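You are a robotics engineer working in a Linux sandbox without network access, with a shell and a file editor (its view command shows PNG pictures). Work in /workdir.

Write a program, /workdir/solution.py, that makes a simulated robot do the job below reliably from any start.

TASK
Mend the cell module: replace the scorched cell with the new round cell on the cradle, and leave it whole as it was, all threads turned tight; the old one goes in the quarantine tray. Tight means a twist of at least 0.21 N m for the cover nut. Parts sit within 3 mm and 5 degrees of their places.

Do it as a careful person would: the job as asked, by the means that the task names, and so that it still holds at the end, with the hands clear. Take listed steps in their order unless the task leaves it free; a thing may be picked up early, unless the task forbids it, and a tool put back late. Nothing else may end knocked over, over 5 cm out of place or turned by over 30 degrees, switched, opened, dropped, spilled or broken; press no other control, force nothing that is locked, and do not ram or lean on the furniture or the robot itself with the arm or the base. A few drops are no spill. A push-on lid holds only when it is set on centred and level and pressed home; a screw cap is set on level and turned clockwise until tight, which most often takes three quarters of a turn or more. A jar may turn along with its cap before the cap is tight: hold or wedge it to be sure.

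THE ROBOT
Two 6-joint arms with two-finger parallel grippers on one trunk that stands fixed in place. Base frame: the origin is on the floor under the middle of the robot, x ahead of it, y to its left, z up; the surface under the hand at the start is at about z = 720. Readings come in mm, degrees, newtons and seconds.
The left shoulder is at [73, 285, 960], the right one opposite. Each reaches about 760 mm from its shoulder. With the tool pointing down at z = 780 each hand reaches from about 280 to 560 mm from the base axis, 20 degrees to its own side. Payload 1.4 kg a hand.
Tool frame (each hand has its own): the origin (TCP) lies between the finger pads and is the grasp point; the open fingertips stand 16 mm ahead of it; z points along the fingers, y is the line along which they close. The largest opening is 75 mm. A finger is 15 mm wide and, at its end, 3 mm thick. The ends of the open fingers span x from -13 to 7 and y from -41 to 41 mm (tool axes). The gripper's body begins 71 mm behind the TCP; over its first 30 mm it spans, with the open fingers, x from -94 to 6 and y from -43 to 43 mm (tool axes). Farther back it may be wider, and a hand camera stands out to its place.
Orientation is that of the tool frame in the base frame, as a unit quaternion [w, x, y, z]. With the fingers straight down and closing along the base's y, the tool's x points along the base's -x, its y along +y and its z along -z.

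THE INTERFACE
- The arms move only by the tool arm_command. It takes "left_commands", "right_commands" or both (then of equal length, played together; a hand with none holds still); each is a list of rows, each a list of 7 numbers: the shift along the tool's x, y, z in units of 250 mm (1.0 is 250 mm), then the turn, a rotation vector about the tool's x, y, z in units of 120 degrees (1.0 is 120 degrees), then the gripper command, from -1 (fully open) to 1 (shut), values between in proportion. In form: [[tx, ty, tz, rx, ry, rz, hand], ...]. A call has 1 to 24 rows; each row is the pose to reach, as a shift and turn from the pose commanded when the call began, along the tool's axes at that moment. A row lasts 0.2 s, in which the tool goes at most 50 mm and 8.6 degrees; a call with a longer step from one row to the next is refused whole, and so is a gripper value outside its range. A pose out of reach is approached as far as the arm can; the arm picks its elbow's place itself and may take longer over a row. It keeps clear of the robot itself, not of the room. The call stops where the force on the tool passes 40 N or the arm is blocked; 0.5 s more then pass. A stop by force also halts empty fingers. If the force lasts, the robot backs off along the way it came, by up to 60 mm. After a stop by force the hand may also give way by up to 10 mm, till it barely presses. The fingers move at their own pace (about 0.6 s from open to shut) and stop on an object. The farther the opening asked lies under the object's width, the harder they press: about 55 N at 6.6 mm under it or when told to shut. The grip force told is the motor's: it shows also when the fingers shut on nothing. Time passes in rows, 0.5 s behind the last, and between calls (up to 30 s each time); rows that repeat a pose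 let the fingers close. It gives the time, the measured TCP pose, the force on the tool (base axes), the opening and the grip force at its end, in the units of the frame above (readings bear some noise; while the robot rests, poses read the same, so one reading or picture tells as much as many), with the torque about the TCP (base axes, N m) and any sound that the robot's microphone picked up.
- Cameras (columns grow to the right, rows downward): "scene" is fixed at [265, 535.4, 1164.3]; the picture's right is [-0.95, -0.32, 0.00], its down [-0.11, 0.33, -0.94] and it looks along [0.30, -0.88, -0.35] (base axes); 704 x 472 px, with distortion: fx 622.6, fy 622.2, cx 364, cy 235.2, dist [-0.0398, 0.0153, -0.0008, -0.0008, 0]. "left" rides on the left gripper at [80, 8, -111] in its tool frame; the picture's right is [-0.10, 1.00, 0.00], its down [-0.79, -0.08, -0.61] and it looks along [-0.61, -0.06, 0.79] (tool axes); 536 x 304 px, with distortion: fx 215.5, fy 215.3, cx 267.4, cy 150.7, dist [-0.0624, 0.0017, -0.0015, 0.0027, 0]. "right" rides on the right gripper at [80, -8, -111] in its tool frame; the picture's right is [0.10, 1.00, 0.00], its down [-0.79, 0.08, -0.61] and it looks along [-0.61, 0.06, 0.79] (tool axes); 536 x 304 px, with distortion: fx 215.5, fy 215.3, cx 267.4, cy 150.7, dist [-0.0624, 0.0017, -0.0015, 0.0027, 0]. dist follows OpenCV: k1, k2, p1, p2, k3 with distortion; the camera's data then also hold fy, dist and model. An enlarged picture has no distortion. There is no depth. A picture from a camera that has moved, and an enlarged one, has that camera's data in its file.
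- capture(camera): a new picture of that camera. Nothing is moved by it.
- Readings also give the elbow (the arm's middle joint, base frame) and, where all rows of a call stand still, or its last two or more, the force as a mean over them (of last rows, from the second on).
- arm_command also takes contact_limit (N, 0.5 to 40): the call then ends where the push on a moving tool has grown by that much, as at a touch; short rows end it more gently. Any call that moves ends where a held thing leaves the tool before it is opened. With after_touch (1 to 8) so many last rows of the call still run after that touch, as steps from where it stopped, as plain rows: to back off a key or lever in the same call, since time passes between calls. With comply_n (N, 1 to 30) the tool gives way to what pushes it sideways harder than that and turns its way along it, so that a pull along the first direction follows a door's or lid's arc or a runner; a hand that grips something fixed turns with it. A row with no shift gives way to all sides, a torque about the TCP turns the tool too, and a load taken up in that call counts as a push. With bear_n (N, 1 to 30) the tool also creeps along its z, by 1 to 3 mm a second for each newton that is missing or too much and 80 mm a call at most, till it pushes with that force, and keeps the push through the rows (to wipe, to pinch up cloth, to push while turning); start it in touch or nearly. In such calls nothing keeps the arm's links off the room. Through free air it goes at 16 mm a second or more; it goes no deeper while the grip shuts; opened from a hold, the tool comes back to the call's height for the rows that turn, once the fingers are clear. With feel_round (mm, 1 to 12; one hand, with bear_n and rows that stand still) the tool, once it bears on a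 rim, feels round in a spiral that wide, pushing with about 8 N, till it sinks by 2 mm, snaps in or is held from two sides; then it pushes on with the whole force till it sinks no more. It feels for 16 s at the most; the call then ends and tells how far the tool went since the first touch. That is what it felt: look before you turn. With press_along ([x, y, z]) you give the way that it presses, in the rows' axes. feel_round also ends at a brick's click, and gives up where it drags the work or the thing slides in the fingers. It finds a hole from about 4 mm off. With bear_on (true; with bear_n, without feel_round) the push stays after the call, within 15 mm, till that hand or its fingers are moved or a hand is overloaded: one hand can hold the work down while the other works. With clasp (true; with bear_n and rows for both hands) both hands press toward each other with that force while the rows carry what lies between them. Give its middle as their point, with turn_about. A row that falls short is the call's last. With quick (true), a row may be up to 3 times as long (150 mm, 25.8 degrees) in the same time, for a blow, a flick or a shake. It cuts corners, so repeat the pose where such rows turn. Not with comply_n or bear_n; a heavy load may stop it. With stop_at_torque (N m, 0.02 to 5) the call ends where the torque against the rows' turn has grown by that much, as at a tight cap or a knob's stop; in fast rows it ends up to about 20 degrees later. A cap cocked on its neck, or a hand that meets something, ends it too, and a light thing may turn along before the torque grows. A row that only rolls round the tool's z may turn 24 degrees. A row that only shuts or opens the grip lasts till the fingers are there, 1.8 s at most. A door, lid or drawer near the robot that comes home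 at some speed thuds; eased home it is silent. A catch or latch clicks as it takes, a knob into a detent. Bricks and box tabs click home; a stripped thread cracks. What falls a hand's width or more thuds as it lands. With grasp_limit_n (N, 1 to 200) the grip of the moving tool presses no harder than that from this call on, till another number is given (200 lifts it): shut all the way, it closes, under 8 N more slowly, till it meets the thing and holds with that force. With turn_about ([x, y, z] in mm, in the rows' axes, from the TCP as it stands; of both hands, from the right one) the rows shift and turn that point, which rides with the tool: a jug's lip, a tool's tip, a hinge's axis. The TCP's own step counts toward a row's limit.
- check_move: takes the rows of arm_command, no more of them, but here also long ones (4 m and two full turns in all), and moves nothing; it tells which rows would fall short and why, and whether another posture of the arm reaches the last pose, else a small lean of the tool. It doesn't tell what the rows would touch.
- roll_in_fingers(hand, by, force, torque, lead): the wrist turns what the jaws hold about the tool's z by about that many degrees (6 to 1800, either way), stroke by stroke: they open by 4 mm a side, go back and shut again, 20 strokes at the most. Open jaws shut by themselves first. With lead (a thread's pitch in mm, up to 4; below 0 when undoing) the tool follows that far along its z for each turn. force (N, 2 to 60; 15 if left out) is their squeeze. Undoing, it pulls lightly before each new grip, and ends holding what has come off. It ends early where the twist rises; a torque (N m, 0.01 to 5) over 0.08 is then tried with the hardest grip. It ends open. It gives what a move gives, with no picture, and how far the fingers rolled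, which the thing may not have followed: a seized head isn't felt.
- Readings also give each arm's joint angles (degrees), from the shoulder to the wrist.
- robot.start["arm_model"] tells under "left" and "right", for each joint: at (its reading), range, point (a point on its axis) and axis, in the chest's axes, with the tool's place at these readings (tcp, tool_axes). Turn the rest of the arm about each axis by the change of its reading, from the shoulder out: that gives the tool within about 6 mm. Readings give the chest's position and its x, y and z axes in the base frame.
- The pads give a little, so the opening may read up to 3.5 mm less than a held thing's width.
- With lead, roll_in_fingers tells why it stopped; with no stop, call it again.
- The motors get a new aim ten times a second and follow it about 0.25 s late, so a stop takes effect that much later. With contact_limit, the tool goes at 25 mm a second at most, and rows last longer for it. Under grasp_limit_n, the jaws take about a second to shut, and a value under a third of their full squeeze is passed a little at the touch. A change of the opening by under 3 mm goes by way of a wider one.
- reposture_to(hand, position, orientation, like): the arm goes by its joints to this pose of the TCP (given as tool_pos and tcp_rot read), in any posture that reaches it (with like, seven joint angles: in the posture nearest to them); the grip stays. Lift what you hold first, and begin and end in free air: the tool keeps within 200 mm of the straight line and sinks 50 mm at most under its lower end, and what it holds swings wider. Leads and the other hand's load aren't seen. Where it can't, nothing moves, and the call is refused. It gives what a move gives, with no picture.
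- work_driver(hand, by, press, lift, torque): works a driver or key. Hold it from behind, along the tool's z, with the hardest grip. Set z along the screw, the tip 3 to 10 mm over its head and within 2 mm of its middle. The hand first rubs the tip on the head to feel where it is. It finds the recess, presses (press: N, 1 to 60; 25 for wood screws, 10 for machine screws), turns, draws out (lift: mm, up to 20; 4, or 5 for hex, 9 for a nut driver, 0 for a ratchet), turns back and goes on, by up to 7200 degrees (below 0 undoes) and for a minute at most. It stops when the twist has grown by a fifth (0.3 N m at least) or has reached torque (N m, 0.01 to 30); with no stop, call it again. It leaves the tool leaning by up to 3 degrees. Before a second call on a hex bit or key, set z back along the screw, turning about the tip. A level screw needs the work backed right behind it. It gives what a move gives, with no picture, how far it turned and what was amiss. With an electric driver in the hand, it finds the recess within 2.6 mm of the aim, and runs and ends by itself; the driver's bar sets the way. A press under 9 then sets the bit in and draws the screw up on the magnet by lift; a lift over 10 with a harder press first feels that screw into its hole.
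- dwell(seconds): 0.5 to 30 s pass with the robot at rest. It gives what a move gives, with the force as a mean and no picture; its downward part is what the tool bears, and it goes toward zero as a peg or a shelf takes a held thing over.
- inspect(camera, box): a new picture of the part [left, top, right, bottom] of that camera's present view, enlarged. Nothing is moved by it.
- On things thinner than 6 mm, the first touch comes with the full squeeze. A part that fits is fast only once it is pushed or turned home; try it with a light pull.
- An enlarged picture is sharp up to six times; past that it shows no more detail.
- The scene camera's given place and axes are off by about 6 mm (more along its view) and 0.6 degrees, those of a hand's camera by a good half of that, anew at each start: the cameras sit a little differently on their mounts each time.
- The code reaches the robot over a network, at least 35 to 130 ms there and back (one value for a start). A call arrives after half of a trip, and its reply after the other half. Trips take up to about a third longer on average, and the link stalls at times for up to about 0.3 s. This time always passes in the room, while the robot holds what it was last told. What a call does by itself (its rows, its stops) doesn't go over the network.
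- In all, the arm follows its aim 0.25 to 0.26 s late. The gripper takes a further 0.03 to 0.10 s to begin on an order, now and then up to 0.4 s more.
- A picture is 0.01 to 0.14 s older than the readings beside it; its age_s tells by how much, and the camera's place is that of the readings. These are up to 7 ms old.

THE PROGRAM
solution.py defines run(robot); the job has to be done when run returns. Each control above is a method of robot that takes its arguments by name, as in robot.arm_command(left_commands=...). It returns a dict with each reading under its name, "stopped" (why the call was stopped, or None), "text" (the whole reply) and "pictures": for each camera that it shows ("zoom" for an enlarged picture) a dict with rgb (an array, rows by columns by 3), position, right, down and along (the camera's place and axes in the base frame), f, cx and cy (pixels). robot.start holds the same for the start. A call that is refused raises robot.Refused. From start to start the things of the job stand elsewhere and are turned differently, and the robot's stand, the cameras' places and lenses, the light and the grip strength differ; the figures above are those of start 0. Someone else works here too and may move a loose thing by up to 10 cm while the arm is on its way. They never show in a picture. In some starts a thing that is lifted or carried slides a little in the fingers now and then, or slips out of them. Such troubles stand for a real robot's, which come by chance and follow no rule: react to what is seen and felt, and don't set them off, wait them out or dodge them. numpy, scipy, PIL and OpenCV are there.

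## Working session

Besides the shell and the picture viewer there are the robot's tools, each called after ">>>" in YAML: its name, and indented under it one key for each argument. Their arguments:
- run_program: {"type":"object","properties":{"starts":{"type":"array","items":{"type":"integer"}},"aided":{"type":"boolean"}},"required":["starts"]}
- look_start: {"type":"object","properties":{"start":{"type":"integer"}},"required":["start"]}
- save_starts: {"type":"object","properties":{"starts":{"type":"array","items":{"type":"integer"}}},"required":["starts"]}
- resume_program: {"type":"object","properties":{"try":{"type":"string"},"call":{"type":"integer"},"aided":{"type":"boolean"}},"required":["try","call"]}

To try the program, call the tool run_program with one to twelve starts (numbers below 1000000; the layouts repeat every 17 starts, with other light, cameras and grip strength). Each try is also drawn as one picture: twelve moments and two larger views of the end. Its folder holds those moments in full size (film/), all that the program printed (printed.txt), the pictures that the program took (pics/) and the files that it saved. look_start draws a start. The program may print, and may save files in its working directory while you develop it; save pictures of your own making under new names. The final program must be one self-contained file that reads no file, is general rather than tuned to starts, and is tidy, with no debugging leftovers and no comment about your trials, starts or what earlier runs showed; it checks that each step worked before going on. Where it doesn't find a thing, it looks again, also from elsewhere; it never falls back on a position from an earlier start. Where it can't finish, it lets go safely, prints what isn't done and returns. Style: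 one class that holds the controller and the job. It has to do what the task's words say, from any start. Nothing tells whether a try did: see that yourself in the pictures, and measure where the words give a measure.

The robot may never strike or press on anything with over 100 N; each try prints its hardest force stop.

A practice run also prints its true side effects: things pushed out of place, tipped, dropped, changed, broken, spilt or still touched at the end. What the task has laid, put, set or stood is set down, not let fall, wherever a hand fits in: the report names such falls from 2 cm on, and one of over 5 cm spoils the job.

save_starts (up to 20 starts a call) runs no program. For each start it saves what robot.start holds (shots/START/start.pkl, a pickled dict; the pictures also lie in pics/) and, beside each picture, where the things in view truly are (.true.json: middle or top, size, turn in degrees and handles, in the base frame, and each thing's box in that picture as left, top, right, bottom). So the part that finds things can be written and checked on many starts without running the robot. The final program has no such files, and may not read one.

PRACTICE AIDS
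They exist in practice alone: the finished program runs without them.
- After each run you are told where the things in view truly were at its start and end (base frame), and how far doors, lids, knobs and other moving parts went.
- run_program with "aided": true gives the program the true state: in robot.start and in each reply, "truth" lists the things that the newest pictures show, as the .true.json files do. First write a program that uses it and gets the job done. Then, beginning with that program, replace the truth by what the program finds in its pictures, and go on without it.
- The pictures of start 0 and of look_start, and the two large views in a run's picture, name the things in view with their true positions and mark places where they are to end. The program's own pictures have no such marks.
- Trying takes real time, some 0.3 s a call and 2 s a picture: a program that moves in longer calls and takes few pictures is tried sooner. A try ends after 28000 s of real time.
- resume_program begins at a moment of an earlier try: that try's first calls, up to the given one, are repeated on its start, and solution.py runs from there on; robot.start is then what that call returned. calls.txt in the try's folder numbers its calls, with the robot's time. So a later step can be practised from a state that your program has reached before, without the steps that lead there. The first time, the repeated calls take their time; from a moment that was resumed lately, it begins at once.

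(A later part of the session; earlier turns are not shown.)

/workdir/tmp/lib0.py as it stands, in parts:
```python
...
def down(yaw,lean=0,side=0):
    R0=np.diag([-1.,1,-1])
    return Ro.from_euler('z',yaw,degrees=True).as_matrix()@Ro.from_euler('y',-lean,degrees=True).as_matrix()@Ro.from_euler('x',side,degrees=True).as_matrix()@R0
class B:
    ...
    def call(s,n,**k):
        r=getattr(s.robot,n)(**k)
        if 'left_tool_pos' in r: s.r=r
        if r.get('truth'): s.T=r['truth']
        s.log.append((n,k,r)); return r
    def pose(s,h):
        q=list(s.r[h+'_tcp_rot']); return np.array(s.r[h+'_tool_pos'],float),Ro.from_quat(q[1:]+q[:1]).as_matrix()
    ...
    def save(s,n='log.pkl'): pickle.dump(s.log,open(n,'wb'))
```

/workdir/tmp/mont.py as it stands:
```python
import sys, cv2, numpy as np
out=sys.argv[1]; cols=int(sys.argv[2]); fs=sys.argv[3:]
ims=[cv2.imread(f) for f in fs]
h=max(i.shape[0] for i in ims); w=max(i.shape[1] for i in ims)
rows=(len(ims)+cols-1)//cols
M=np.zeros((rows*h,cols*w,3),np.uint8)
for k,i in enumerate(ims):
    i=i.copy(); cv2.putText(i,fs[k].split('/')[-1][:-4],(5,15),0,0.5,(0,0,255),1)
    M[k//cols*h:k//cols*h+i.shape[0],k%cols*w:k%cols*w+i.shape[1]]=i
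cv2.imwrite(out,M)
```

>>> run_program:
  starts: [2]
  aided: true

```text
start 2: the program ran to its end; ended at 32 s after 40 calls; force stops 0; side effects: none; picture: runs/004_start2/film.png
truly, at the start (base frame, mm): module base middle [518.0, -346.0, 776.0], turned -101.0 degrees; round cell middle [529.0, -291.0, 765.0], turned -101.0 degrees; round cell middle [515.0, -365.0, 765.0], turned -101.0 degrees; round cell middle [508.0, -401.0, 765.0], turned -101.0 degrees; round cell middle [675.0, -348.0, 741.0], turned 23.0 degrees; cell comb middle [518.0, -346.0, 798.0], turned -101.0 degrees; module cover middle [518.0, -346.0, 814.0], turned -101.0 degrees; cover nut middle [536.0, -254.0, 833.0], turned -101.0 degrees; cover nut middle [501.0, -439.0, 833.0], turned -101.0 degrees; scorched cell middle [522.0, -328.0, 765.0], turned -101.0 degrees; bin top [458.0, -9.0, 724.0], turned 20.0 degrees; quarantine tray middle [458.0, -9.0, 737.0], turned 20.0 degrees
truly, at the end (base frame, mm): module base middle [518.0, -346.0, 776.0], turned -101.0 degrees; round cell middle [529.0, -291.0, 765.0], turned -101.0 degrees; round cell middle [515.0, -365.0, 765.0], turned -101.0 degrees; round cell middle [508.0, -401.0, 765.0], turned -101.0 degrees; round cell middle [675.0, -348.0, 741.0], turned 23.0 degrees; cell comb middle [518.0, -346.0, 798.0], turned -101.0 degrees; module cover middle [518.0, -346.0, 814.0], turned -101.0 degrees; cover nut middle [536.0, -254.0, 833.0], turned -101.0 degrees; cover nut middle [501.0, -439.0, 833.0], turned -101.0 degrees; scorched cell middle [522.0, -328.0, 765.0], turned -101.0 degrees; bin top [458.0, -9.0, 724.0], turned 20.0 degrees; cradle middle [675.0, -348.0, 726.0], turned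 -67.0 degrees; quarantine tray middle [458.0, -9.0, 737.0], turned 20.0 degrees
8.6, 883.5] [0.088, 0.086, 0.992, -0.009] F [4.6, -1.4, 1.9] [0.08, 0.04, 0.0] gap 75.0 0.1 None
[-1, 0, 0] 16.4 [502.4, -437.9, 880.5] [0.083, 0.086, 0.993, -0.007] F [4.7, -2.2, 1.6] [0.1, 0.05, 0.02] gap 75.0 0.0 None
[-1, 0, 0] 17.2 [502.4, -437.9, 880.5] [0.083, 0.086, 0.993, -0.007] F [5.7, -2.8, 2.2] [0.1, 0.06, 0.04] gap 75.0 0.1 None
[0, 2, 0] 18.1 [500.8, -437.6, 878.9] [0.081, 0.086, 0.993, -0.007] F [5.9, -2.8, 2.1] [0.09, 0.09, 0.07] gap 75.0 0.1 None
[0, 2, 0] 18.9 [500.2, -435.8, 877.6] [0.079, 0.085, 0.993, -0.006] F [8.0, -4.2, 1.9] [0.08, 0.08, 0.1] gap 75.0 0.0 None
[0, 2, 0] 19.8 [499.5, -433.1, 875.3] [0.077, 0.084, 0.993, -0.006] F [9.0, -3.4, 0.8] [0.09, 0.03, 0.11] gap 75.0 0.1 None
[0, -2, 0] 20.6 [499.8, -432.9, 875.3] [0.077, 0.084, 0.993, -0.006] F [4.7, -2.4, 0.3] [0.05, 0.05, 0.04] gap 75.0 0.1 None
[0, -2, 0] 21.4 [499.7, -433.3, 875.4] [0.077, 0.085, 0.993, -0.006] F [2.8, -0.5, 0.7] [0.07, -0.01, 0.04] gap 75.0 0.0 None
[0, -2, 0] 22.3 [499.2, -434.7, 875.2] [0.077, 0.086, 0.993, -0.006] F [1.0, -0.1, -0.4] [0.08, 0.04, 0.03] gap 75.0 0.1 None
[0, -2, 0] 23.1 [499.2, -435.4, 875.1] [0.077, 0.087, 0.993, -0.006] F [-2.8, 0.6, -1.6] [0.06, 0.02, 0.02] gap 75.0 0.0 None
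[0, 0, 2] 23.9 [499.2, -435.5, 875.3] [0.077, 0.087, 0.993, -0.006] F [-2.3, 0.6, -2.1] [0.05, -0.05, -0.05] gap 75.0 0.1 None
[0, 0, 2] 24.8 [499.2, -435.5, 875.4] [0.077, 0.087, 0.993, -0.006] F [-4.2, 1.5, -3.5] [0.05, -0.08, -0.01] gap 75.0 0.1 None
[0, 0, 2] 25.6 [498.4, -435.2, 876.3] [0.076, 0.087, 0.993, -0.006] F [-5.5, 1.7, -2.0] [0.03, -0.06, -0.05] gap 75.0 0.1 None
[0, 0, 2] 26.5 [499.1, -435.7, 878.6] [0.077, 0.087, 0.993, -0.006] F [-5.8, 2.7, -2.7] [0.06, -0.07, -0.01] gap 75.0 0.1 None
[0, 0, -2] 27.3 [498.9, -435.7, 878.7] [0.077, 0.087, 0.993, -0.006] F [-5.2, 2.8, -3.5] [0.01, -0.05, 0.01] gap 75.0 0.0 None
[0, 0, -2] 28.2 [498.9, -435.8, 878.7] [0.077, 0.087, 0.993, -0.006] F [-2.5, 0.5, -1.5] [0.06, 0.01, -0.03] gap 75.0 0.1 None
[0, 0, -2] 29.0 [499.3, -435.9, 878.7] [0.077, 0.087, 0.993, -0.006] F [3.6, -0.4, 1.8] [0.08, 0.07, -0.04] gap 75.0 0.1 None
[0, 0, -2] 29.9 [500.4, -436.1, 878.4] [0.08, 0.087, 0.993, -0.007] F [3.1, -1.0, 0.8] [0.05, 0.08, -0.02] gap 75.0 0.2 None
[0, 0, -2] 30.7 [501.8, -436.6, 878.5] [0.083, 0.087, 0.993, -0.007] F [4.6, -0.4, 1.5] [0.08, 0.03, 0.0] gap 75.0 0.0 None
[0, 0, -2] 31.6 [502.4, -436.9, 878.5] [0.084, 0.087, 0.993, -0.007] F [4.2, -0.2, 1.3] [0.1, 0.05, -0.03] gap 75.0 0.0 None
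16.298735857009888
```

```bash
cd /workdir; d=$(ls -d runs/* | tail -1); ls $d $d/pics; cat $d/printed.txt;  python3 tmp/mont.py tmp/m.png 2 $(ls $d/pics/*.png | tail -n +4)
```

```text
runs/004_start2:
calls.txt
film
film.png
log.pkl
pics
printed.txt
solution.py

runs/004_start2/pics:
000_left.json
000_left.png
000_right.json
000_right.png
000_scene.json
000_scene.png
005_right.json
005_right.png
006_scene.json
006_scene.png
011_right.json
011_right.png
012_zoom.json
012_zoom.png
013_zoom.json
013_zoom.png
 go 0 err [ 8.4 -4.5 -2.8] [ 0.5 -1.4 -1.8] F [-7.6, 3.0, -3.0] [-0.05, 0.12, 0.07] None 1.4
 go 1 err [-0.9  1.  -0.9] [0.  0.3 0.4] F [-8.7, 3.8, -2.8] [-0.02, 0.09, 0.1] None 2.3
 go 2 err [-3.3  1.  -0.8] [-0.1  0.7  0.7] F [-5.9, 2.8, -2.0] [-0.04, 0.09, -0.01] None 3.1
 go 3 err [-3.4  1.1 -0.8] [-0.1  0.8  0.7] F [-1.0, 0.4, -0.5] [-0.05, 0.07, 0.0] None 4.0
time_s: 4.0
left_tool_pos: [268.4, -28.0, 976.9]
left_tcp_rot: [-0.002, 0.009, 1.0, -0.007]
left_wrist_force: [0.4, 0.5, 0.4]
left_moment: [-0.03, 0.0, -0.01]
left_finger_gap: 75.0
left_gripper_force: 0.0
left_joint angles: [52.2, 32.7, 0.0, 63.2, 83.7, 89.4, 51.3]
left_elbow: [160.0, 171.0, 1181.9]
right_tool_pos: [444.4, -440.1, 956.8]
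right_tcp_rot: [0.094, 0.093, 0.991, -0.007]
right_wrist_force: [-1.0, 0.4, -0.5]
right_moment: [-0.05, 0.07, 0.0]
right_finger_gap: 75.0
right_gripper_force: 0.2
right_joint angles: [-19.8, 30.9, 0.0, 69.5, 68.9, 88.1, -8.9]
right_elbow: [206.1, -353.0, 1187.2]
right joints allow a turn about the tool's z of: [130.0, -110.0]
chest position: [0.2, 0.0, 960.0]
chest axes: [[1.0, 0.0, 0.0], [0.0, 1.0, 0.0], [0.0, 0.0, 1.0]]
dict_keys([]) 1.5258204936981201
 go 0 err [8.5 0.8 4.5] [-1.  -1.4 -0.3] F [-10.7, 2.0, -3.1] [0.04, 0.12, 0.04] None 5.7
 go 1 err [-2.8  1.1 -3.2] [0.  0.8 0. ] F [-11.6, 2.3, -1.3] [0.06, 0.05, 0.09] None 6.5
 go 2 err [-3.8  1.  -2.9] [0.1 0.8 0.1] F [-8.5, 1.7, -0.5] [0.05, 0.0, 0.08] None 7.4
 go 3 err [-4.   0.4 -2. ] [0.2 0.7 0. ] F [-2.0, 0.4, 0.8] [0.07, 0.03, 0.04] None 8.2
[1, 0, 0] 9.5 [505.0, -439.2, 887.9] [0.093, 0.087, 0.992, -0.009] F [-3.0, -0.6, 0.7] [0.05, 0.05, 0.07] gap 75.0 0.0 None
[1, 0, 0] 10.5 [505.0, -439.2, 887.7] [0.092, 0.087, 0.992, -0.009] F [-7.8, 1.3, -0.6] [0.08, -0.02, 0.02] gap 75.0 0.0 None
[1, 0, 0] 11.3 [504.5, -439.1, 884.2] [0.088, 0.087, 0.992, -0.009] F [-11.5, 2.0, -2.7] [0.07, -0.02, 0.05] gap 75.0 0.1 None
[1, 0, 0] 12.1 [504.2, -438.7, 883.1] [0.088, 0.086, 0.992, -0.009] F [-12.0, 2.8, -1.8] [0.06, -0.01, 0.04] gap 75.0 0.0 None
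[-1, 0, 0] 13.0 [504.7, -438.8, 883.4] [0.088, 0.086, 0.992, -0.009] F [-9.1, 1.4, -1.2] [0.06, -0.01, 0.09] gap 75.0 0.1 None
[-1, 0, 0] 13.8 [504.7, -438.8, 883.5] [0.088, 0.086, 0.992, -0.009] F [-2.7, 0.3, 0.7] [0.03, -0.01, 0.05] gap 75.0 0.0 None
[-1, 0, 0] 14.7 [504.7, -438.7, 883.5] [0.088, 0.086, 0.992, -0.009] F [-0.1, -0.6, 0.8] [0.07, 0.05, 0.08] gap 75.0 0.0 None
[-1, 0, 0] 15.5 [504.6, -438.6, 883.5] [0.088, 0.086, 0.992, -0.009] F [4.6, -1.4, 1.9] [0.08, 0.04, 0.0] gap 75.0 0.1 None
[-1, 0, 0] 16.4 [502.4, -437.9, 880.5] [0.083, 0.086, 0.993, -0.007] F [4.7, -2.2, 1.6] [0.1, 0.05, 0.02] gap 75.0 0.0 None
[-1, 0, 0] 17.2 [502.4, -437.9, 880.5] [0.083, 0.086, 0.993, -0.007] F [5.7, -2.8, 2.2] [0.1, 0.06, 0.04] gap 75.0 0.1 None
[0, 2, 0] 18.1 [500.8, -437.6, 878.9] [0.081, 0.086, 0.993, -0.007] F [5.9, -2.8, 2.1] [0.09, 0.09, 0.07] gap 75.0 0.1 None
[0, 2, 0] 18.9 [500.2, -435.8, 877.6] [0.079, 0.085, 0.993, -0.006] F [8.0, -4.2, 1.9] [0.08, 0.08, 0.1] gap 75.0 0.0 None
[0, 2, 0] 19.8 [499.5, -433.1, 875.3] [0.077, 0.084, 0.993, -0.006] F [9.0, -3.4, 0.8] [0.09, 0.03, 0.11] gap 75.0 0.1 None
[0, -2, 0] 20.6 [499.8, -432.9, 875.3] [0.077, 0.084, 0.993, -0.006] F [4.7, -2.4, 0.3] [0.05, 0.05, 0.04] gap 75.0 0.1 None
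[0, -2, 0] 21.4 [499.7, -433.3, 875.4] [0.077, 0.085, 0.993, -0.006] F [2.8, -0.5, 0.7] [0.07, -0.01, 0.04] gap 75.0 0.0 None
[0, -2, 0] 22.3 [499.2, -434.7, 875.2] [0.077, 0.086, 0.993, -0.006] F [1.0, -0.1, -0.4] [0.08, 0.04, 0.03] gap 75.0 0.1 None
[0, -2, 0] 23.1 [499.2, -435.4, 875.1] [0.077, 0.087, 0.993, -0.006] F [-2.8, 0.6, -1.6] [0.06, 0.02, 0.02] gap 75.0 0.0 None
[0, 0, 2] 23.9 [499.2, -435.5, 875.3] [0.077, 0.087, 0.993, -0.006] F [-2.3, 0.6, -2.1] [0.05, -0.05, -0.05] gap 75.0 0.1 None
[0, 0, 2] 24.8 [499.2, -435.5, 875.4] [0.077, 0.087, 0.993, -0.006] F [-4.2, 1.5, -3.5] [0.05, -0.08, -0.01] gap 75.0 0.1 None
[0, 0, 2] 25.6 [498.4, -435.2, 876.3] [0.076, 0.087, 0.993, -0.006] F [-5.5, 1.7, -2.0] [0.03, -0.06, -0.05] gap 75.0 0.1 None
[0, 0, 2] 26.5 [499.1, -435.7, 878.6] [0.077, 0.087, 0.993, -0.006] F [-5.8, 2.7, -2.7] [0.06, -0.07, -0.01] gap 75.0 0.1 None
[0, 0, -2] 27.3 [498.9, -435.7, 878.7] [0.077, 0.087, 0.993, -0.006] F [-5.2, 2.8, -3.5] [0.01, -0.05, 0.01] gap 75.0 0.0 None
[0, 0, -2] 28.2 [498.9, -435.8, 878.7] [0.077, 0.087, 0.993, -0.006] F [-2.5, 0.5, -1.5] [0.06, 0.01, -0.03] gap 75.0 0.1 None
[0, 0, -2] 29.0 [499.3, -435.9, 878.7] [0.077, 0.087, 0.993, -0.006] F [3.6, -0.4, 1.8] [0.08, 0.07, -0.04] gap 75.0 0.1 None
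[0, 0, -2] 29.9 [500.4, -436.1, 878.4] [0.08, 0.087, 0.993, -0.007] F [3.1, -1.0, 0.8] [0.05, 0.08, -0.02] gap 75.0 0.2 None
[0, 0, -2] 30.7 [501.8, -436.6, 878.5] [0.083, 0.087, 0.993, -0.007] F [4.6, -0.4, 1.5] [0.08, 0.03, 0.0] gap 75.0 0.0 None
[0, 0, -2] 31.6 [502.4, -436.9, 878.5] [0.084, 0.087, 0.993, -0.007] F [4.2, -0.2, 1.3] [0.1, 0.05, -0.03] gap 75.0 0.0 None
16.298735857009888
```

View /workdir/tmp/m.png

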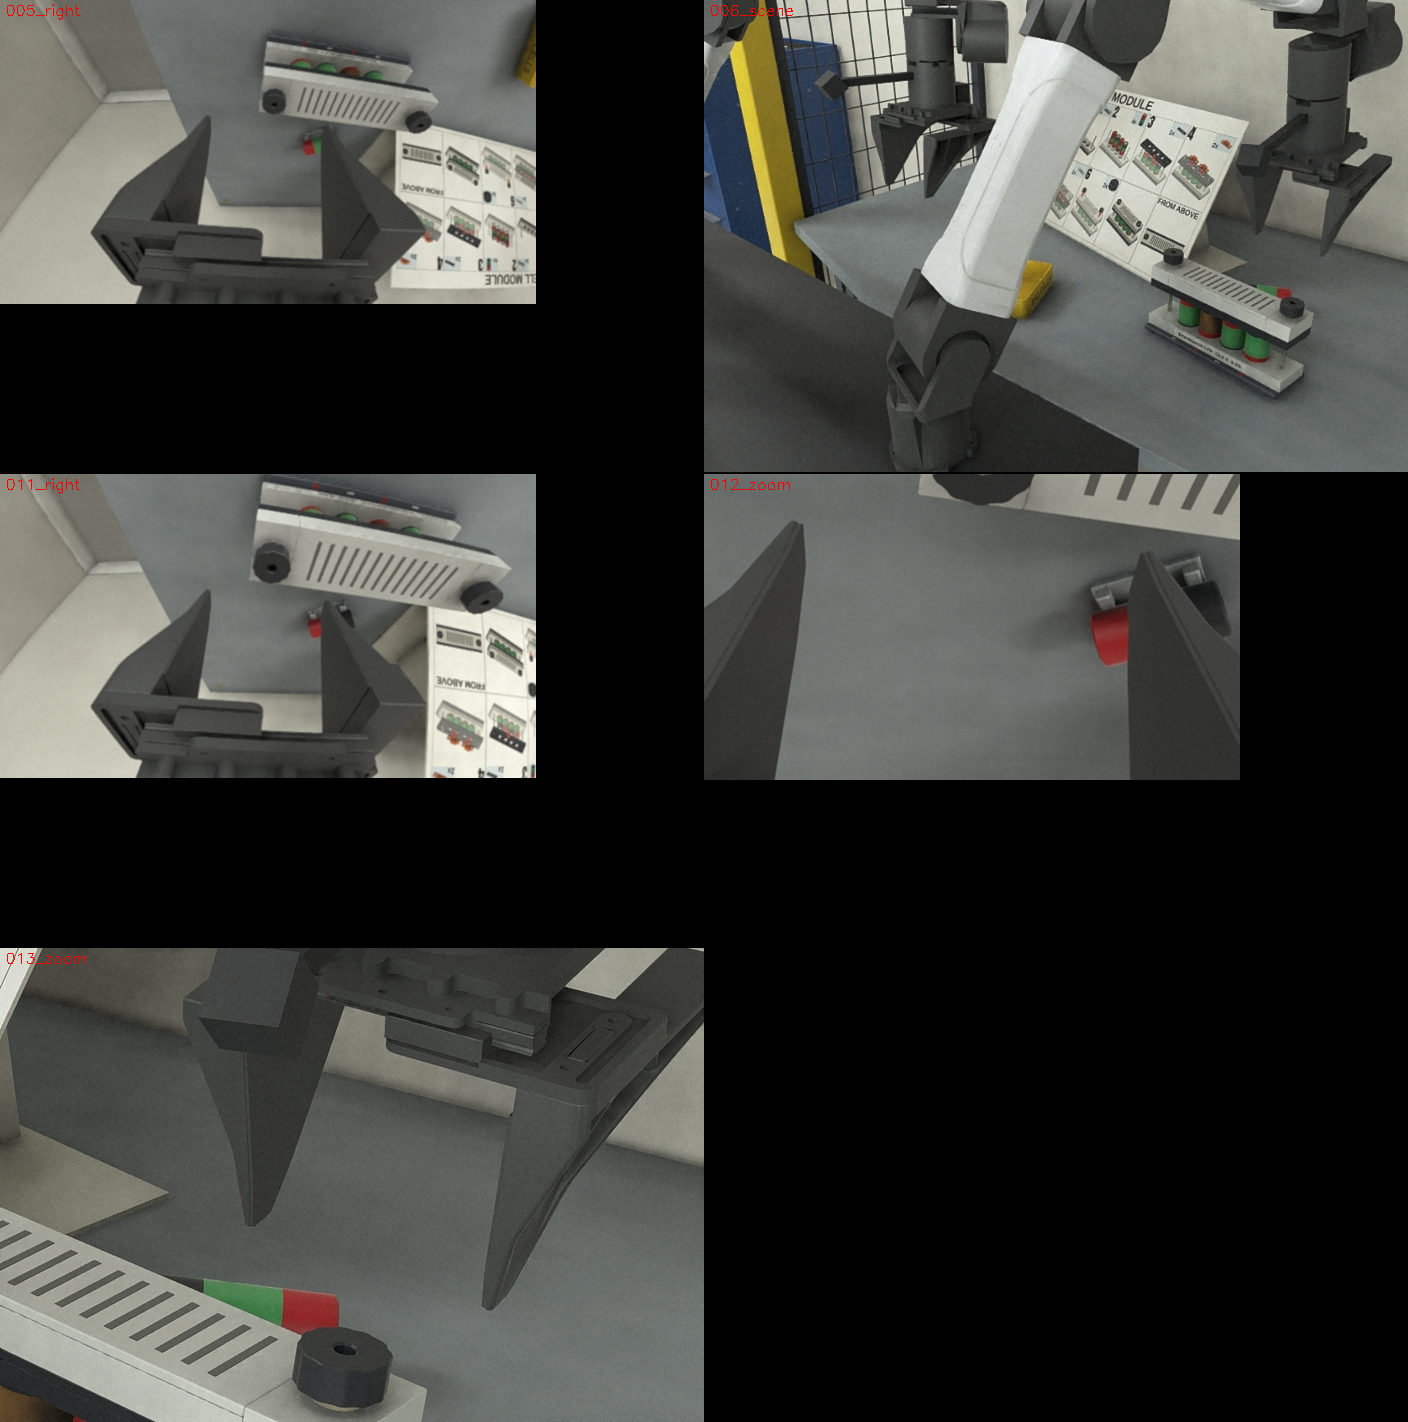

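```bash
cd /workdir; cat >> tmp/lib0.py <<'E'
L1=264.;L2=np.hypot(245,60);BB=np.degrees(np.arctan2(60,245))
def ik(h,p,R):
    s=1 if h=='left' else -1
    C=p-166.3*R[:,2]-44*R[:,0]-np.array([60,300*s,960])
    a=np.arctan2(C[1],C[0]); er=np.array([np.cos(a),np.sin(a),0]); et=np.array([-er[1],er[0],0])
    z=R[:,2]; pitch=np.arctan2(z@er,-z[2])
    u=np.sin(pitch)*er-np.cos(pitch)*np.array([0,0,1.])
    W=C-74*u; r=W@er-20; hh=W[2]; d=np.hypot(r,hh)
    if d>L1+L2: return None
    bend=np.arccos((d*d-L1*L1-L2*L2)/(2*L1*L2))
    q2=np.arctan2(r,hh)-np.arctan2(L2*np.sin(bend),L1+L2*np.cos(bend))
    q2=np.degrees(q2);q3=np.degrees(bend)+BB
    q4=180-np.degrees(pitch)-q2-q3
    side=np.degrees(np.arcsin(z@et)); ax=np.cross(et,u); x=R[:,0]
    roll=np.degrees(np.arctan2(np.cross(ax,x)@z,ax@x))
    return np.array([-s*np.degrees(a),q2,q3,q4,90+s*side,-s*roll])
def rot(ax,d): return Ro.from_euler(ax,d,degrees=True).as_matrix()
def fk(h,q):
    s=1 if h=='left' else -1
    R=rot('z',-s*q[0]); p=np.array([60,300*s,960.])+R@[20,0,0]
    R=R@rot('y',q[1]); p=p+R@[0,0,264]
    R=R@rot('y',q[2]-90); p=p+R@[245,0,60]
    R=R@rot('y',q[3]-90); p=p+R@[0,0,-74]
    R=R@rot('x',s*(q[4]-90))@rot('z',s*q[5])@np.diag([-1.,1,-1])
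    return p+R@[44,0,166.3],R
def quat(R):
    q=Ro.from_matrix(R).as_quat(); return [float(q[3]),*map(float,q[:3])]
E
cat > tmp/e.py <<'E'
def run(robot):
    b=B(robot); h='right'; out=[]
    def rows(q0,qs):
        p0,R0=fk(h,q0); o=[]
        for q in qs:
            p,R=fk(h,q); o.append([*map(float,R0.T@(p-p0)/250),*map(float,np.degrees(Ro.from_matrix(R0.T@R).as_rotvec())/120),-1.])
        return o
    def meas(): 
        j=np.delete(b.r[h+'_joint angles'],2); return j
    for P,Q in (([480,-300,900],down(0,10)),([400,-250,900],down(70,0))):
        P=np.array(P,float); q=ik(h,P,Q); print('fk check',fk(h,q)[0],q)
        r=b.call('reposture_to',hand=h,position=list(map(float,P)),orientation=quat(Q)); print('rep',meas()-q,r['time_s'],r[h+'_wrist_force'])
        r=b.call('dwell',seconds=3); print('dw',meas()-q,r[h+'_wrist_force'])
        sg=np.array([1,1,-1,1,1,1.]); c=q.copy()
        for d in [.4]*7+[-.4]*14+[.4]*7:
            n=c+sg*d; r=b.call('arm_command',right_commands=rows(c,[n,n,n])); c=n
            print('%.1f'%((c-q)[0]),'m',(meas()-q)*sg,'lag',(c-meas())*sg,r[h+'_wrist_force'],r[h+'_moment'])
        for k in range(3):
            for s_ in (1,-1):
                n=q+sg*s_*3; b.call('arm_command',right_commands=rows(c,[(n+c)/2,n])); c=n
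                a=np.array([1.,1.2,1.2,2,2,2])*[1,1.5,.7][k]
                qs=[q+(c-q)/2,q]+[q+a*sg*(-s_)*(-1)**i*(1-i/16) for i in range(16)]+[q]
                try:
                    b.call('arm_command',right_commands=rows(c,qs)); c=q.copy(); print('dither',k,s_,meas()-q,b.pose(h)[0]-P)
                except Exception as e: print(e)
    b.save()
E
cat tmp/lib0.py tmp/e.py > solution.py
```

```text
(no output)
```

>>> run_program:
  starts: [2]

```text
start 2: the program ran to its end; ended at 137 s after 84 calls; force stops 0; side effects: none; picture: runs/005_start2/film.png
truly, at the start (base frame, mm): module base middle [518.0, -346.0, 776.0], turned -101.0 degrees; round cell middle [529.0, -291.0, 765.0], turned -101.0 degrees; round cell middle [515.0, -365.0, 765.0], turned -101.0 degrees; round cell middle [508.0, -401.0, 765.0], turned -101.0 degrees; round cell middle [675.0, -348.0, 741.0], turned 23.0 degrees; cell comb middle [518.0, -346.0, 798.0], turned -101.0 degrees; module cover middle [518.0, -346.0, 814.0], turned -101.0 degrees; cover nut middle [536.0, -254.0, 833.0], turned -101.0 degrees; cover nut middle [501.0, -439.0, 833.0], turned -101.0 degrees; scorched cell middle [522.0, -328.0, 765.0], turned -101.0 degrees; bin top [458.0, -9.0, 724.0], turned 20.0 degrees; quarantine tray middle [458.0, -9.0, 737.0], turned 20.0 degrees
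truly, at the end (base frame, mm): module base middle [518.0, -346.0, 776.0], turned -101.0 degrees; round cell middle [529.0, -291.0, 765.0], turned -101.0 degrees; round cell middle [515.0, -365.0, 765.0], turned -101.0 degrees; round cell middle [508.0, -401.0, 765.0], turned -101.0 degrees; round cell middle [675.0, -348.0, 741.0], turned 23.0 degrees; cell comb middle [518.0, -346.0, 798.0], turned -101.0 degrees; module cover middle [518.0, -346.0, 814.0], turned -101.0 degrees; cover nut middle [536.0, -254.0, 833.0], turned -101.0 degrees; cover nut middle [501.0, -439.0, 833.0], turned -101.0 degrees; scorched cell middle [522.0, -328.0, 765.0], turned -101.0 degrees; bin top [458.0, -9.0, 724.0], turned 20.0 degrees; quarantine tray middle [458.0, -9.0, 737.0], turned 20.0 degrees; cradle middle [675.0, -348.0, 726.0], turned -67.0 degrees; leaflet middle [768.0, -34.0, 853.0], turned -106.0 degrees
2.  2.2] lag [-0.1  0.2  0.2 -0.2  0.  -0.2] [-3.5, -1.2, 0.2] [-0.01, 0.02, -0.01]
1.6 m [2.  1.7 1.8 2.2 1.9 2.2] lag [-0.4 -0.1 -0.2 -0.6 -0.3 -0.6] [-0.1, 1.6, 0.3] [0.0, 0.06, -0.05]
1.2 m [1.7 1.7 1.8 1.9 1.7 2.1] lag [-0.5 -0.5 -0.6 -0.7 -0.5 -0.9] [1.5, 0.8, -0.4] [-0.09, 0.05, -0.1]
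0.8 m [1.3 1.7 1.7 1.6 1.5 1.4] lag [-0.5 -0.9 -0.9 -0.8 -0.7 -0.6] [4.2, 2.3, 0.8] [-0.06, 0.04, -0.05]
0.4 m [0.9 1.5 0.9 0.9 1.  1.1] lag [-0.5 -1.1 -0.5 -0.5 -0.6 -0.7] [7.1, 3.7, 0.9] [-0.06, 0.07, -0.04]
-0.0 m [0.2 1.1 0.6 0.5 0.4 0.6] lag [-0.2 -1.1 -0.6 -0.5 -0.4 -0.6] [8.0, 2.6, 0.3] [-0.07, 0.07, -0.09]
-0.4 m [0.2 1.  0.5 0.3 0.4 0.5] lag [-0.6 -1.4 -0.9 -0.7 -0.8 -0.9] [7.3, 3.5, 0.2] [-0.08, 0.05, -0.02]
-0.8 m [-0.3  0.5  0.1 -0.1 -0.1 -0.2] lag [-0.5 -1.3 -0.9 -0.7 -0.7 -0.6] [7.9, 3.2, 1.1] [-0.06, 0.03, -0.05]
-1.2 m [-0.8 -0.  -0.7 -0.8 -0.7 -0.5] lag [-0.4 -1.2 -0.5 -0.4 -0.5 -0.7] [6.9, 3.2, 0.8] [-0.08, 0.08, -0.07]
-1.6 m [-1.  -0.2 -0.9 -1.  -0.8 -0.6] lag [-0.6 -1.4 -0.7 -0.6 -0.8 -1. ] [6.8, 2.7, 0.3] [-0.07, 0.06, -0.07]
-2.0 m [-1.6 -0.6 -1.3 -1.5 -1.5 -1.5] lag [-0.4 -1.4 -0.7 -0.5 -0.5 -0.5] [6.4, 2.5, 0.9] [-0.09, 0.06, -0.1]
-2.4 m [-1.8 -0.8 -1.5 -1.7 -1.6 -1.6] lag [-0.6 -1.6 -0.9 -0.7 -0.8 -0.8] [5.6, 2.2, -1.0] [-0.06, 0.02, -0.06]
-2.8 m [-2.2 -1.5 -2.2 -2.3 -1.9 -2.2] lag [-0.6 -1.3 -0.6 -0.5 -0.9 -0.6] [7.0, 3.4, 1.1] [-0.09, 0.02, -0.1]
-2.4 m [-2.1 -1.5 -2.2 -2.3 -1.9 -2.1] lag [-0.3 -0.9 -0.2 -0.1 -0.5 -0.3] [5.3, 1.9, -0.6] [-0.07, -0.02, -0.04]
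-2.0 m [-2.  -1.5 -2.2 -2.3 -1.9 -2.1] lag [ 0.  -0.5  0.2  0.3 -0.1  0.1] [1.8, 0.6, 0.2] [-0.03, -0.03, 0.02]
-1.6 m [-1.8 -1.5 -2.2 -2.2 -1.8 -2.1] lag [ 0.2 -0.1  0.6  0.6  0.2  0.5] [-0.5, -1.8, -1.2] [0.05, -0.05, 0.04]
-1.2 m [-1.6 -1.5 -2.2 -2.  -1.7 -1.5] lag [0.4 0.3 1.  0.8 0.5 0.3] [-4.1, -2.9, -1.3] [0.08, -0.07, 0.07]
-0.8 m [-1.4 -1.5 -2.2 -1.8 -1.7 -1.5] lag [0.6 0.7 1.4 1.  0.9 0.7] [-4.9, -3.1, -2.3] [0.07, -0.02, 0.08]
-0.4 m [-0.8 -1.4 -1.7 -1.2 -1.1 -1.2] lag [0.4 1.  1.3 0.8 0.7 0.8] [-7.0, -2.4, -1.9] [0.06, -0.04, 0.08]
-0.0 m [-0.5 -1.2 -1.2 -0.6 -0.8 -0.7] lag [0.5 1.2 1.2 0.6 0.8 0.7] [-8.3, -3.2, -1.7] [0.09, -0.03, 0.04]
dither 0 1 [ 0.1  0.8 -0.3  0.1  0.1  0.2] [ 0.2  0.2 -3.1]
dither 0 -1 [-0.  -0.4  0.4 -0.1 -0.1 -0.1] [-1.1  0.   0.7]
row 4 steps farther than a row can; nothing moved
row 4 steps farther than a row can; nothing moved
dither 2 1 [ 0.1  0.9 -0.   0.   0.3  0.4] [-1.  -0.8 -4.8]
dither 2 -1 [-0.1 -0.6  0.7 -0.2 -0.3 -0.3] [-2.  -0.4  0.6]
```

```bash
cd /workdir; d=$(ls -d runs/* | tail -1); head -c 7000 $d/printed.txt
```

```text
fk check [ 480. -300.  900.] [ 0.  35.  76.1 59.  90.   0. ]
rep [ 0.2 -0.2  1.4  2.3  0.1 -2.7] 1.1 [-7.5, 0.2, -4.1]
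dw [ 0.3 -0.2  0.7  0.6  0.  -0.7] [-5.9, 0.5, -1.3]
0.4 m [ 0.4 -0.2 -0.5  0.6  0.1 -0.3] lag [ 0.   0.6  0.9 -0.2  0.3  0.7] [-8.7, 0.3, -1.8] [0.0, 0.01, 0.08]
0.8 m [ 0.6 -0.1 -0.1  0.6  0.2  0.3] lag [0.2 0.9 0.9 0.2 0.6 0.5] [-8.8, -0.7, -1.5] [0.04, 0.0, 0.09]
1.2 m [1.  0.1 0.2 0.7 0.7 0.9] lag [0.2 1.1 1.  0.5 0.5 0.3] [-10.2, -1.1, -2.6] [0.05, -0.06, 0.08]
1.6 m [1.3 0.5 0.5 1.  1.  1. ] lag [0.3 1.1 1.1 0.6 0.6 0.6] [-10.2, -1.4, -2.9] [0.09, -0.09, 0.03]
2.0 m [1.5 0.7 0.7 1.3 1.1 1.4] lag [0.5 1.3 1.3 0.7 0.9 0.6] [-10.4, -1.6, -1.9] [0.06, -0.05, 0.07]
2.4 m [1.9 1.4 1.5 1.9 1.6 1.9] lag [0.5 1.  0.9 0.5 0.8 0.5] [-10.9, -1.8, -2.3] [0.04, -0.07, 0.11]
2.8 m [2.4 1.5 1.6 2.1 2.  2.3] lag [0.4 1.3 1.2 0.7 0.8 0.5] [-10.9, -1.0, -1.7] [0.09, -0.06, 0.06]
2.4 m [2.3 1.5 1.8 2.2 1.9 2.2] lag [0.1 0.9 0.6 0.2 0.5 0.2] [-8.8, -0.4, -1.9] [0.05, -0.03, 0.05]
2.0 m [2.1 1.5 1.8 2.2 1.9 2.2] lag [-0.1  0.5  0.2 -0.2  0.1 -0.2] [-5.5, -0.2, -1.0] [0.03, -0.01, -0.03]
1.6 m [2.  1.5 1.8 2.2 1.8 2.2] lag [-0.4  0.1 -0.2 -0.6 -0.2 -0.6] [-0.8, 1.3, -0.5] [-0.06, 0.08, -0.03]
1.2 m [1.7 1.5 1.8 1.7 1.7 1.7] lag [-0.5 -0.3 -0.6 -0.5 -0.5 -0.5] [3.2, 0.5, 1.1] [-0.06, 0.09, -0.1]
0.8 m [1.3 1.5 1.6 1.3 1.6 1.5] lag [-0.5 -0.7 -0.8 -0.5 -0.8 -0.7] [6.9, 1.0, 1.5] [-0.08, 0.07, -0.07]
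0.4 m [0.8 1.4 1.6 1.2 1.  0.9] lag [-0.4 -1.  -1.2 -0.8 -0.6 -0.5] [8.1, 0.5, 2.3] [-0.07, 0.05, -0.1]
0.0 m [0.5 1.4 1.2 1.  0.8 0.8] lag [-0.5 -1.4 -1.2 -1.  -0.8 -0.8] [7.5, 2.1, 0.7] [-0.08, 0.04, -0.07]
-0.4 m [0.1 1.1 0.3 0.  0.4 0.3] lag [-0.5 -1.5 -0.7 -0.4 -0.8 -0.7] [10.5, 1.2, 1.1] [-0.03, 0.09, -0.12]
-0.8 m [-0.3  0.6 -0.2 -0.6 -0.1 -0.2] lag [-0.5 -1.4 -0.6 -0.2 -0.7 -0.6] [10.8, 1.8, 1.0] [-0.06, 0.08, -0.11]
-1.2 m [-0.5  0.6 -0.2 -0.6 -0.1 -0.5] lag [-0.7 -1.8 -1.  -0.6 -1.1 -0.7] [6.7, 1.5, -0.1] [-0.03, 0.08, -0.04]
-1.6 m [-1.1 -0.1 -0.6 -1.  -0.8 -1. ] lag [-0.5 -1.5 -1.  -0.6 -0.8 -0.6] [9.1, 1.5, 0.8] [-0.08, 0.08, -0.12]
-2.0 m [-1.6 -0.7 -1.5 -1.5 -1.2 -1.3] lag [-0.4 -1.3 -0.5 -0.5 -0.8 -0.7] [5.9, 1.2, 1.0] [-0.04, 0.03, -0.11]
-2.4 m [-1.9 -0.8 -1.5 -1.6 -1.7 -1.7] lag [-0.5 -1.6 -0.9 -0.8 -0.7 -0.7] [9.1, 0.3, 0.1] [-0.08, 0.08, -0.08]
-2.8 m [-2.4 -1.1 -1.6 -1.7 -2.3 -2.3] lag [-0.4 -1.7 -1.2 -1.1 -0.5 -0.5] [9.9, 0.9, 0.4] [-0.07, 0.1, -0.06]
-2.4 m [-2.3 -1.1 -1.6 -1.7 -2.2 -2.3] lag [-0.1 -1.3 -0.8 -0.7 -0.2 -0.1] [6.8, -0.1, 0.1] [-0.05, 0.05, -0.02]
-2.0 m [-2.1 -1.1 -1.6 -1.7 -2.2 -2.2] lag [ 0.1 -0.9 -0.4 -0.3  0.2  0.2] [2.8, 0.2, -0.4] [0.04, -0.02, 0.02]
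-1.6 m [-2.  -1.  -1.5 -1.7 -2.1 -2.2] lag [ 0.4 -0.6 -0.1  0.1  0.5  0.6] [-1.7, -0.8, -2.1] [0.09, -0.04, 0.07]
-1.2 m [-1.7 -1.  -1.5 -1.5 -1.8 -1.8] lag [ 0.5 -0.2  0.3  0.3  0.6  0.6] [-5.3, -1.1, -1.8] [0.04, -0.01, 0.09]
-0.8 m [-1.3 -1.  -1.5 -1.4 -1.4 -1.2] lag [0.5 0.2 0.7 0.6 0.6 0.4] [-4.1, -2.1, -1.6] [0.07, -0.06, 0.1]
-0.4 m [-0.8 -1.  -1.5 -1.  -0.9 -1.1] lag [0.4 0.6 1.1 0.6 0.5 0.7] [-7.7, -1.7, -2.8] [0.05, -0.09, 0.09]
-0.0 m [-0.6 -1.  -1.5 -1.  -0.9 -0.9] lag [0.6 1.  1.5 1.  0.9 0.9] [-5.8, -1.5, -1.8] [0.01, -0.02, 0.08]
dither 0 1 [-0.1  1.   0.   0.   0.2  0.1] [-2.  -0.7 -7.1]
dither 0 -1 [ 0.2 -0.6  0.4 -0.1  0.  -0.1] [-1.   1.2  2.6]
dither 1 1 [-0.1  0.8  0.  -0.1  0.1  0. ] [-0.9 -0.9 -6. ]
dither 1 -1 [ 0.1 -0.4  0.1  0.2  0.   0. ] [-1.6  1.2  1.7]
dither 2 1 [ 0.   1.1 -0.3  0.3  0.3  0.3] [-1.6 -0.7 -6.8]
dither 2 -1 [ 0.  -0.7  0.3 -0.3 -0.3 -0.4] [0.3 0.2 3.5]
fk check [ 400. -250.  900.] [ 14.4  22.8  95.4  61.8  90.  -55.6]
rep [-0.   1.  -0.8 -0.5 -0.2  6.1] 73.8 [6.2, 1.9, 1.3]
dw [ 0.1  1.  -0.6 -0.4 -0.2  0.7] [7.0, 1.6, 1.0]
0.4 m [ 0.3  1.   0.6 -0.4 -0.2  0.7] lag [ 0.1 -0.6 -0.2  0.8  0.6 -0.3] [3.1, 0.7, 0.1] [0.07, -0.04, -0.01]
0.8 m [0.3 1.  0.6 0.2 0.  0.7] lag [ 0.5 -0.2  0.2  0.6  0.8  0.1] [0.2, -1.5, -0.9] [0.07, -0.08, 0.04]
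1.2 m [0.9 1.  0.6 0.5 0.6 0.8] lag [0.3 0.2 0.6 0.7 0.6 0.4] [-2.0, -0.7, -1.9] [0.1, -0.03, 0.04]
1.6 m [1.2 1.1 0.7 1.3 0.7 0.9] lag [0.4 0.5 0.9 0.3 0.9 0.7] [-6.0, -3.0, -1.2] [0.12, -0.07, 0.04]
2.0 m [1.7 1.2 1.1 1.7 1.3 1.6] lag [0.3 0.8 0.9 0.3 0.7 0.4] [-7.0, -3.1, -1.6] [0.11, 0.0, 0.05]
2.4 m [2.  1.3 1.1 1.7 1.9 1.7] lag [0.4 1.1 1.3 0.7 0.5 0.7] [-6.9, -3.1, -1.8] [0.09, -0.04, 0.07]
2.8 m [2.4 1.8 1.7 2.2 2.  2.2] lag [0.4 1.  1.1 0.6 0.8 0.6] [-7.6, -3.9, -2.0] [0.1, 0.0, 0.11]
2.4 m [2.4 1.8 1.8 2.3 2.  2.3] lag [0.  0.6 0.6 0.1 0.4 0.1] [-5.1, -3.2, -0.4] [0.03, -0.04, 0.07]
2.0 m [2.1 1.8 1.8 2.2 2.  2.2] lag [-0.1  0.2  0.2 -0.2  0.  -0.2] [-3.5, -1.2, 0.2] [-0.01, 0.02, -0.01]
1.6 m [2.  1.7 1.8 2.2 1.9 2.2] lag [-0.4 -0.1 -0.2 -0.6 -0.3 -0.6] [-0.1, 1.6, 0.3] [0.0, 0.06, -0.05]
1.2 m [1.7 1.7 1.8 1.9 1.7 2.1] lag [-0.5 -0.5 -0.6 -0.7 -0.5 -0.9] [1.5, 0.8, -0.4] [-0.09, 0.05, -0.1]
0.8 m [1.3 1.7 1.7 1.6 1.5 1.4] lag [-0.5 -0.9 -0.9 -0.8 -0.7 -0.6] [4.2, 2.3, 0.8] [-0.06, 0.04, -0.05]
0.4 m [0.9 1.5 0.9 0.9 1.  1.1] lag [-0.5 -1.1 -0.5 -0.5 -0.6 -0.7] [7.1, 3.7, 0.9] [-0.06, 0.07, -0.04]
-0.0 m [0.2 1.1 0.6 0.5 0.4 0.6] lag [-0.2 -1.1 -0.6 -0.5 -0.4 -0.6] [8.0, 2.6, 0.3] [-0.07, 0.07, -0.09]
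-0.4 m [0.2 1.  0.5 0.3 0.4 0.5] lag [-0.6 -1.4 -0.9 -0.7 -0.8 -0.9] [7.3, 3.5, 0.2] [-0.08, 0.05, -0.02]
-0.8 m [-0.3  0.5  0.1 -0.1 -0.1 -0.2] lag [-0.5 -1.3 -0.9 -0.7 -0.7 -0.6] [7.9, 3.2, 1.1] [-0.06, 0.03, -0.05]
-1.2 m [-0.8 -0.  -0.7 -0.8 -0.7 -0.5] lag [-0.4 -1.2 -0.5 -0.4 -0.5 -0.7] [6.9, 3.2, 0.8] [-0.08, 0.08, -0.07]
-1.6 m [-1.  -0.2 -0.9 -1.  -0.8 -0.6] lag [-0.6 -1.4 -0.7 -0.6 -0.8 -1. ] [6.8, 2.7, 0.3] [-0.07, 0.06, -0.07]
-2.0 m [-1.6 -0.6 -1.3 -1.5 -1.5 -1.5] lag [-0.4 -1.4 -0.7 -0.5 -0.5 -0.5] [6.4, 2.5, 0.9] [-0.09, 0.06, -0.1]
-2.4 m [-1.8 -0.8 -1.5 -1.7 -1.6 -1.6] lag [-0.6 -1.6 -0.9 -0.7 -0.8 -0.8] [5.6, 2.2, -1.0] [-0.06, 0.02, -0.06]
-2.8 m [-2.2 -1.5 -2.2 -2.3 -1.9 -2.2] lag [-0.6 -1.3 -0.6 -0.5 -0.9 -0.6] [7.0, 3.4, 1.1] [-0.09, 0.02, -0.1]
-2.4 m [-2.1 -1.5 -2.2 -2.3 -1.9 -2.1] lag [-0.3 -0.9 -0.2 -0.1 -0.5 -0.3] [5.3, 1.9, -0.6] [-0.07, -0.02, -0.04]
-2.0 m [-2.  -1.5 -2.2 -2.3 -1.9 -2.1] lag [ 0.  -0.5  0.2  0.3 -0.1  0.1] [1.8, 0.6, 0.2] [-0.03, -0.03, 0.02]
-1.6 m [-1.8 -1.5 -2.2 -2.2 -1.8 -2.1] lag [ 0.2 -0.1  0.6  0.6  0.2  0.5] [-0.5, -1.8, -1.2] [0.05, -0.05, 0.04]
-1.2 m [-1.6 -1.5 -2.2 -2.  -1.7 -1.5] lag [0.4 0.3 1.  0.8 0.5 0.3] [-4.1, -2.9, -1.3] [0.08, -0.07, 0.07]
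-0.8 m [-1.4 -1.5 -2.2 -1.8 -1.7 -1.5] lag [0.6 0.7 1.4 1.  0.9 0.7] [-4.9, -3.1, -2.3] [0.07, -0.02, 0.08]
-0.4 m [-0.8 -1.4 -1.7 -1.2 -1.1 -1.2] lag [0.4 1.  1.3 0.8 0.7 0.8] [-7.0, -2.4, -1.9] [0.06, -0.04, 0.08]
-0.0 m [-0.5 -1.2 -1.2 -0.6 -0.8 -0.7] lag [0.5 1.2 1.2 0.6 0.8 0.7] [-8.3, -3.2, -1.7] [0.09, -0.03, 0.04]
dither 0 1 [ 0.1  0.8 -0.3  0.1  0.1  0.2] [ 0.2  0.2 -3.1]
dither 0 -1 [-0.  -0.4  0.4 -0.1 -0.1 -0.1] [-1.1  0.   0.7]
row 4 steps farther than a row can; nothing moved
row 4 steps farther than a row can; nothing moved
dither 2 1 [ 0.1  0.9 -0.   0.   0.3  0.4] [-1.  -0.8 -4.8]
```

```bash
cd /workdir
cat > tmp/a.py <<'E'
import json, numpy as np, cv2
np.set_printoptions(precision=1,suppress=True)
c=json.load(open('runs/004_start2/pics/011_right.json'))
K=np.array([[c['f'],0,c['cx']],[0,c['fy'],c['cy']],[0,0,1]])
R=np.array([c['right'],c['down'],c['along']]).T
for z in (830,835,842,850):
  o=[]
  for px in [(272,93.5),(485,128)]:
    u=cv2.undistortPoints(np.array([[px]],float),K,np.array(c['dist']))[0,0]
    d=R@[*u,1]; o.append(c['position']+d*(z-c['position'][2])/d[2])
  print(o,np.linalg.norm(o[0]-o[1]))
E
python3 tmp/a.py
```

```text
[array([ 506.1, -437.1,  830. ]), array([ 555.7, -230.9,  830. ])] 212.0386378796277
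[array([ 502.8, -436.9,  835. ]), array([ 550.7, -237.5,  835. ])] 205.07284819895656
[array([ 498.2, -436.5,  842. ]), array([ 543.8, -246.6,  842. ])] 195.32074264601707
[array([ 492.9, -436.2,  850. ]), array([ 536. , -257.1,  850. ])] 184.1754791569433
```

```bash
cd /workdir; cat > tmp/e.py <<'E'
def run(robot):
    b=B(robot); c=robot.start['pictures']['scene']
    def px(P):
        d=np.array(P)-c['position']; z=d@c['along']; return c['cx']+c['f']*(d@c['right'])/z,c['cy']+c['f']*(d@c['down'])/z,z
    for t in list(b.T):
        if t['name'] in('module base','cradle','quarantine tray'):
            u,v,z=px(t['centre']); w=c['f']*{'m':135,'c':70,'q':100}[t['name'][0]]/z
            hh=w*(0.67 if c['along'][2]>-.6 or t['name'][0]!='m' else 1.)
            b.call('inspect',camera='scene',box=[int(max(0,u-w)),int(max(0,v-hh)),int(min(704,u+w)),int(min(472,v+hh))])
    b.save()
E
cat tmp/lib0.py tmp/e.py > solution.py
```

```text
(no output)
```

>>> run_program:
  starts: [12,16]
  aided: true

```text
start 12: the program ran to its end; ended at 0 s after 3 calls; force stops 0; side effects: none; picture: runs/006_start12/film.png
truly, at the start (base frame, mm): module base middle [472.0, 72.0, 776.0], turned -98.0 degrees; round cell middle [480.0, 128.0, 765.0], turned -98.0 degrees; round cell middle [470.0, 54.0, 765.0], turned -98.0 degrees; round cell middle [464.0, 17.0, 765.0], turned -98.0 degrees; round cell middle [614.0, -25.0, 741.0], turned 70.0 degrees; cell comb middle [472.0, 72.0, 798.0], turned -98.0 degrees; module cover middle [472.0, 72.0, 814.0], turned -98.0 degrees; cover nut middle [485.0, 165.0, 833.0], turned -98.0 degrees; cover nut middle [459.0, -21.0, 833.0], turned -98.0 degrees; scorched cell middle [475.0, 91.0, 765.0],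 turned -98.0 degrees; bin top [380.0, 264.0, 724.0], turned -165.0 degrees; quarantine tray middle [380.0, 264.0, 737.0], turned -165.0 degrees; leaflet middle [652.0, 331.0, 853.0], turned -53.0 degrees; cradle middle [614.0, -25.0, 726.0], turned -20.0 degrees
truly, at the end (base frame, mm): module base middle [472.0, 72.0, 776.0], turned -98.0 degrees; round cell middle [480.0, 128.0, 765.0], turned -98.0 degrees; round cell middle [470.0, 54.0, 765.0], turned -98.0 degrees; round cell middle [464.0, 17.0, 765.0], turned -98.0 degrees; round cell middle [614.0, -25.0, 741.0], turned 70.0 degrees; cell comb middle [472.0, 72.0, 798.0], turned -98.0 degrees; module cover middle [472.0, 72.0, 814.0], turned -98.0 degrees; cover nut middle [485.0, 165.0, 833.0], turned -98.0 degrees; cover nut middle [459.0, -21.0, 833.0], turned -98.0 degrees; scorched cell middle [475.0, 91.0, 765.0], turned -98.0 degrees; bin top [380.0, 264.0, 724.0], turned -165.0 degrees; quarantine tray middle [380.0, 264.0, 737.0], turned -165.0 degrees; leaflet middle [652.0, 331.0, 853.0], turned -53.0 degrees; cradle middle [614.0, -25.0, 726.0], turned -20.0 degrees

start 16: the program ran to its end; ended at 0 s after 3 calls; force stops 0; side effects: none; picture: runs/006_start16/film.png
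truly, at the start (base frame, mm): module base middle [457.0, 121.0, 776.0], turned -48.0 degrees; round cell middle [419.0, 163.0, 765.0], turned -48.0 degrees; round cell middle [469.0, 108.0, 765.0], turned -48.0 degrees; round cell middle [495.0, 80.0, 765.0], turned -48.0 degrees; round cell middle [576.0, -266.0, 741.0], turned 28.0 degrees; cell comb middle [457.0, 121.0, 798.0], turned -48.0 degrees; module cover middle [457.0, 121.0, 814.0], turned -48.0 degrees; cover nut middle [393.0, 191.0, 833.0], turned -48.0 degrees; cover nut middle [520.0, 52.0, 833.0], turned -48.0 degrees; scorched cell middle [444.0, 135.0, 765.0], turned -48.0 degrees; bin top [625.0, 305.0, 724.0], turned -90.0 degrees; quarantine tray middle [625.0, 305.0, 737.0], turned -90.0 degrees; cradle middle [576.0, -266.0, 726.0], turned -62.0 degrees
truly, at the end (base frame, mm): module base middle [457.0, 121.0, 776.0], turned -48.0 degrees; round cell middle [419.0, 163.0, 765.0], turned -48.0 degrees; round cell middle [469.0, 108.0, 765.0], turned -48.0 degrees; round cell middle [495.0, 80.0, 765.0], turned -48.0 degrees; round cell middle [576.0, -266.0, 741.0], turned 28.0 degrees; cell comb middle [457.0, 121.0, 798.0], turned -48.0 degrees; module cover middle [457.0, 121.0, 814.0], turned -48.0 degrees; cover nut middle [393.0, 191.0, 833.0], turned -48.0 degrees; cover nut middle [520.0, 52.0, 833.0], turned -48.0 degrees; scorched cell middle [444.0, 135.0, 765.0], turned -48.0 degrees; bin top [625.0, 305.0, 724.0], turned -90.0 degrees; quarantine tray middle [625.0, 305.0, 737.0], turned -90.0 degrees; cradle middle [576.0, -266.0, 726.0], turned -62.0 degrees
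```

```bash
cd /workdir; ls -d runs/*; python3 tmp/mont.py tmp/m.png 2 runs/*_start12/pics/*zoom.png runs/*_start16/pics/*zoom.png
```

```text
runs/002_start1
runs/003_start5
runs/004_start2
runs/005_start2
runs/006_start12
runs/006_start16
```

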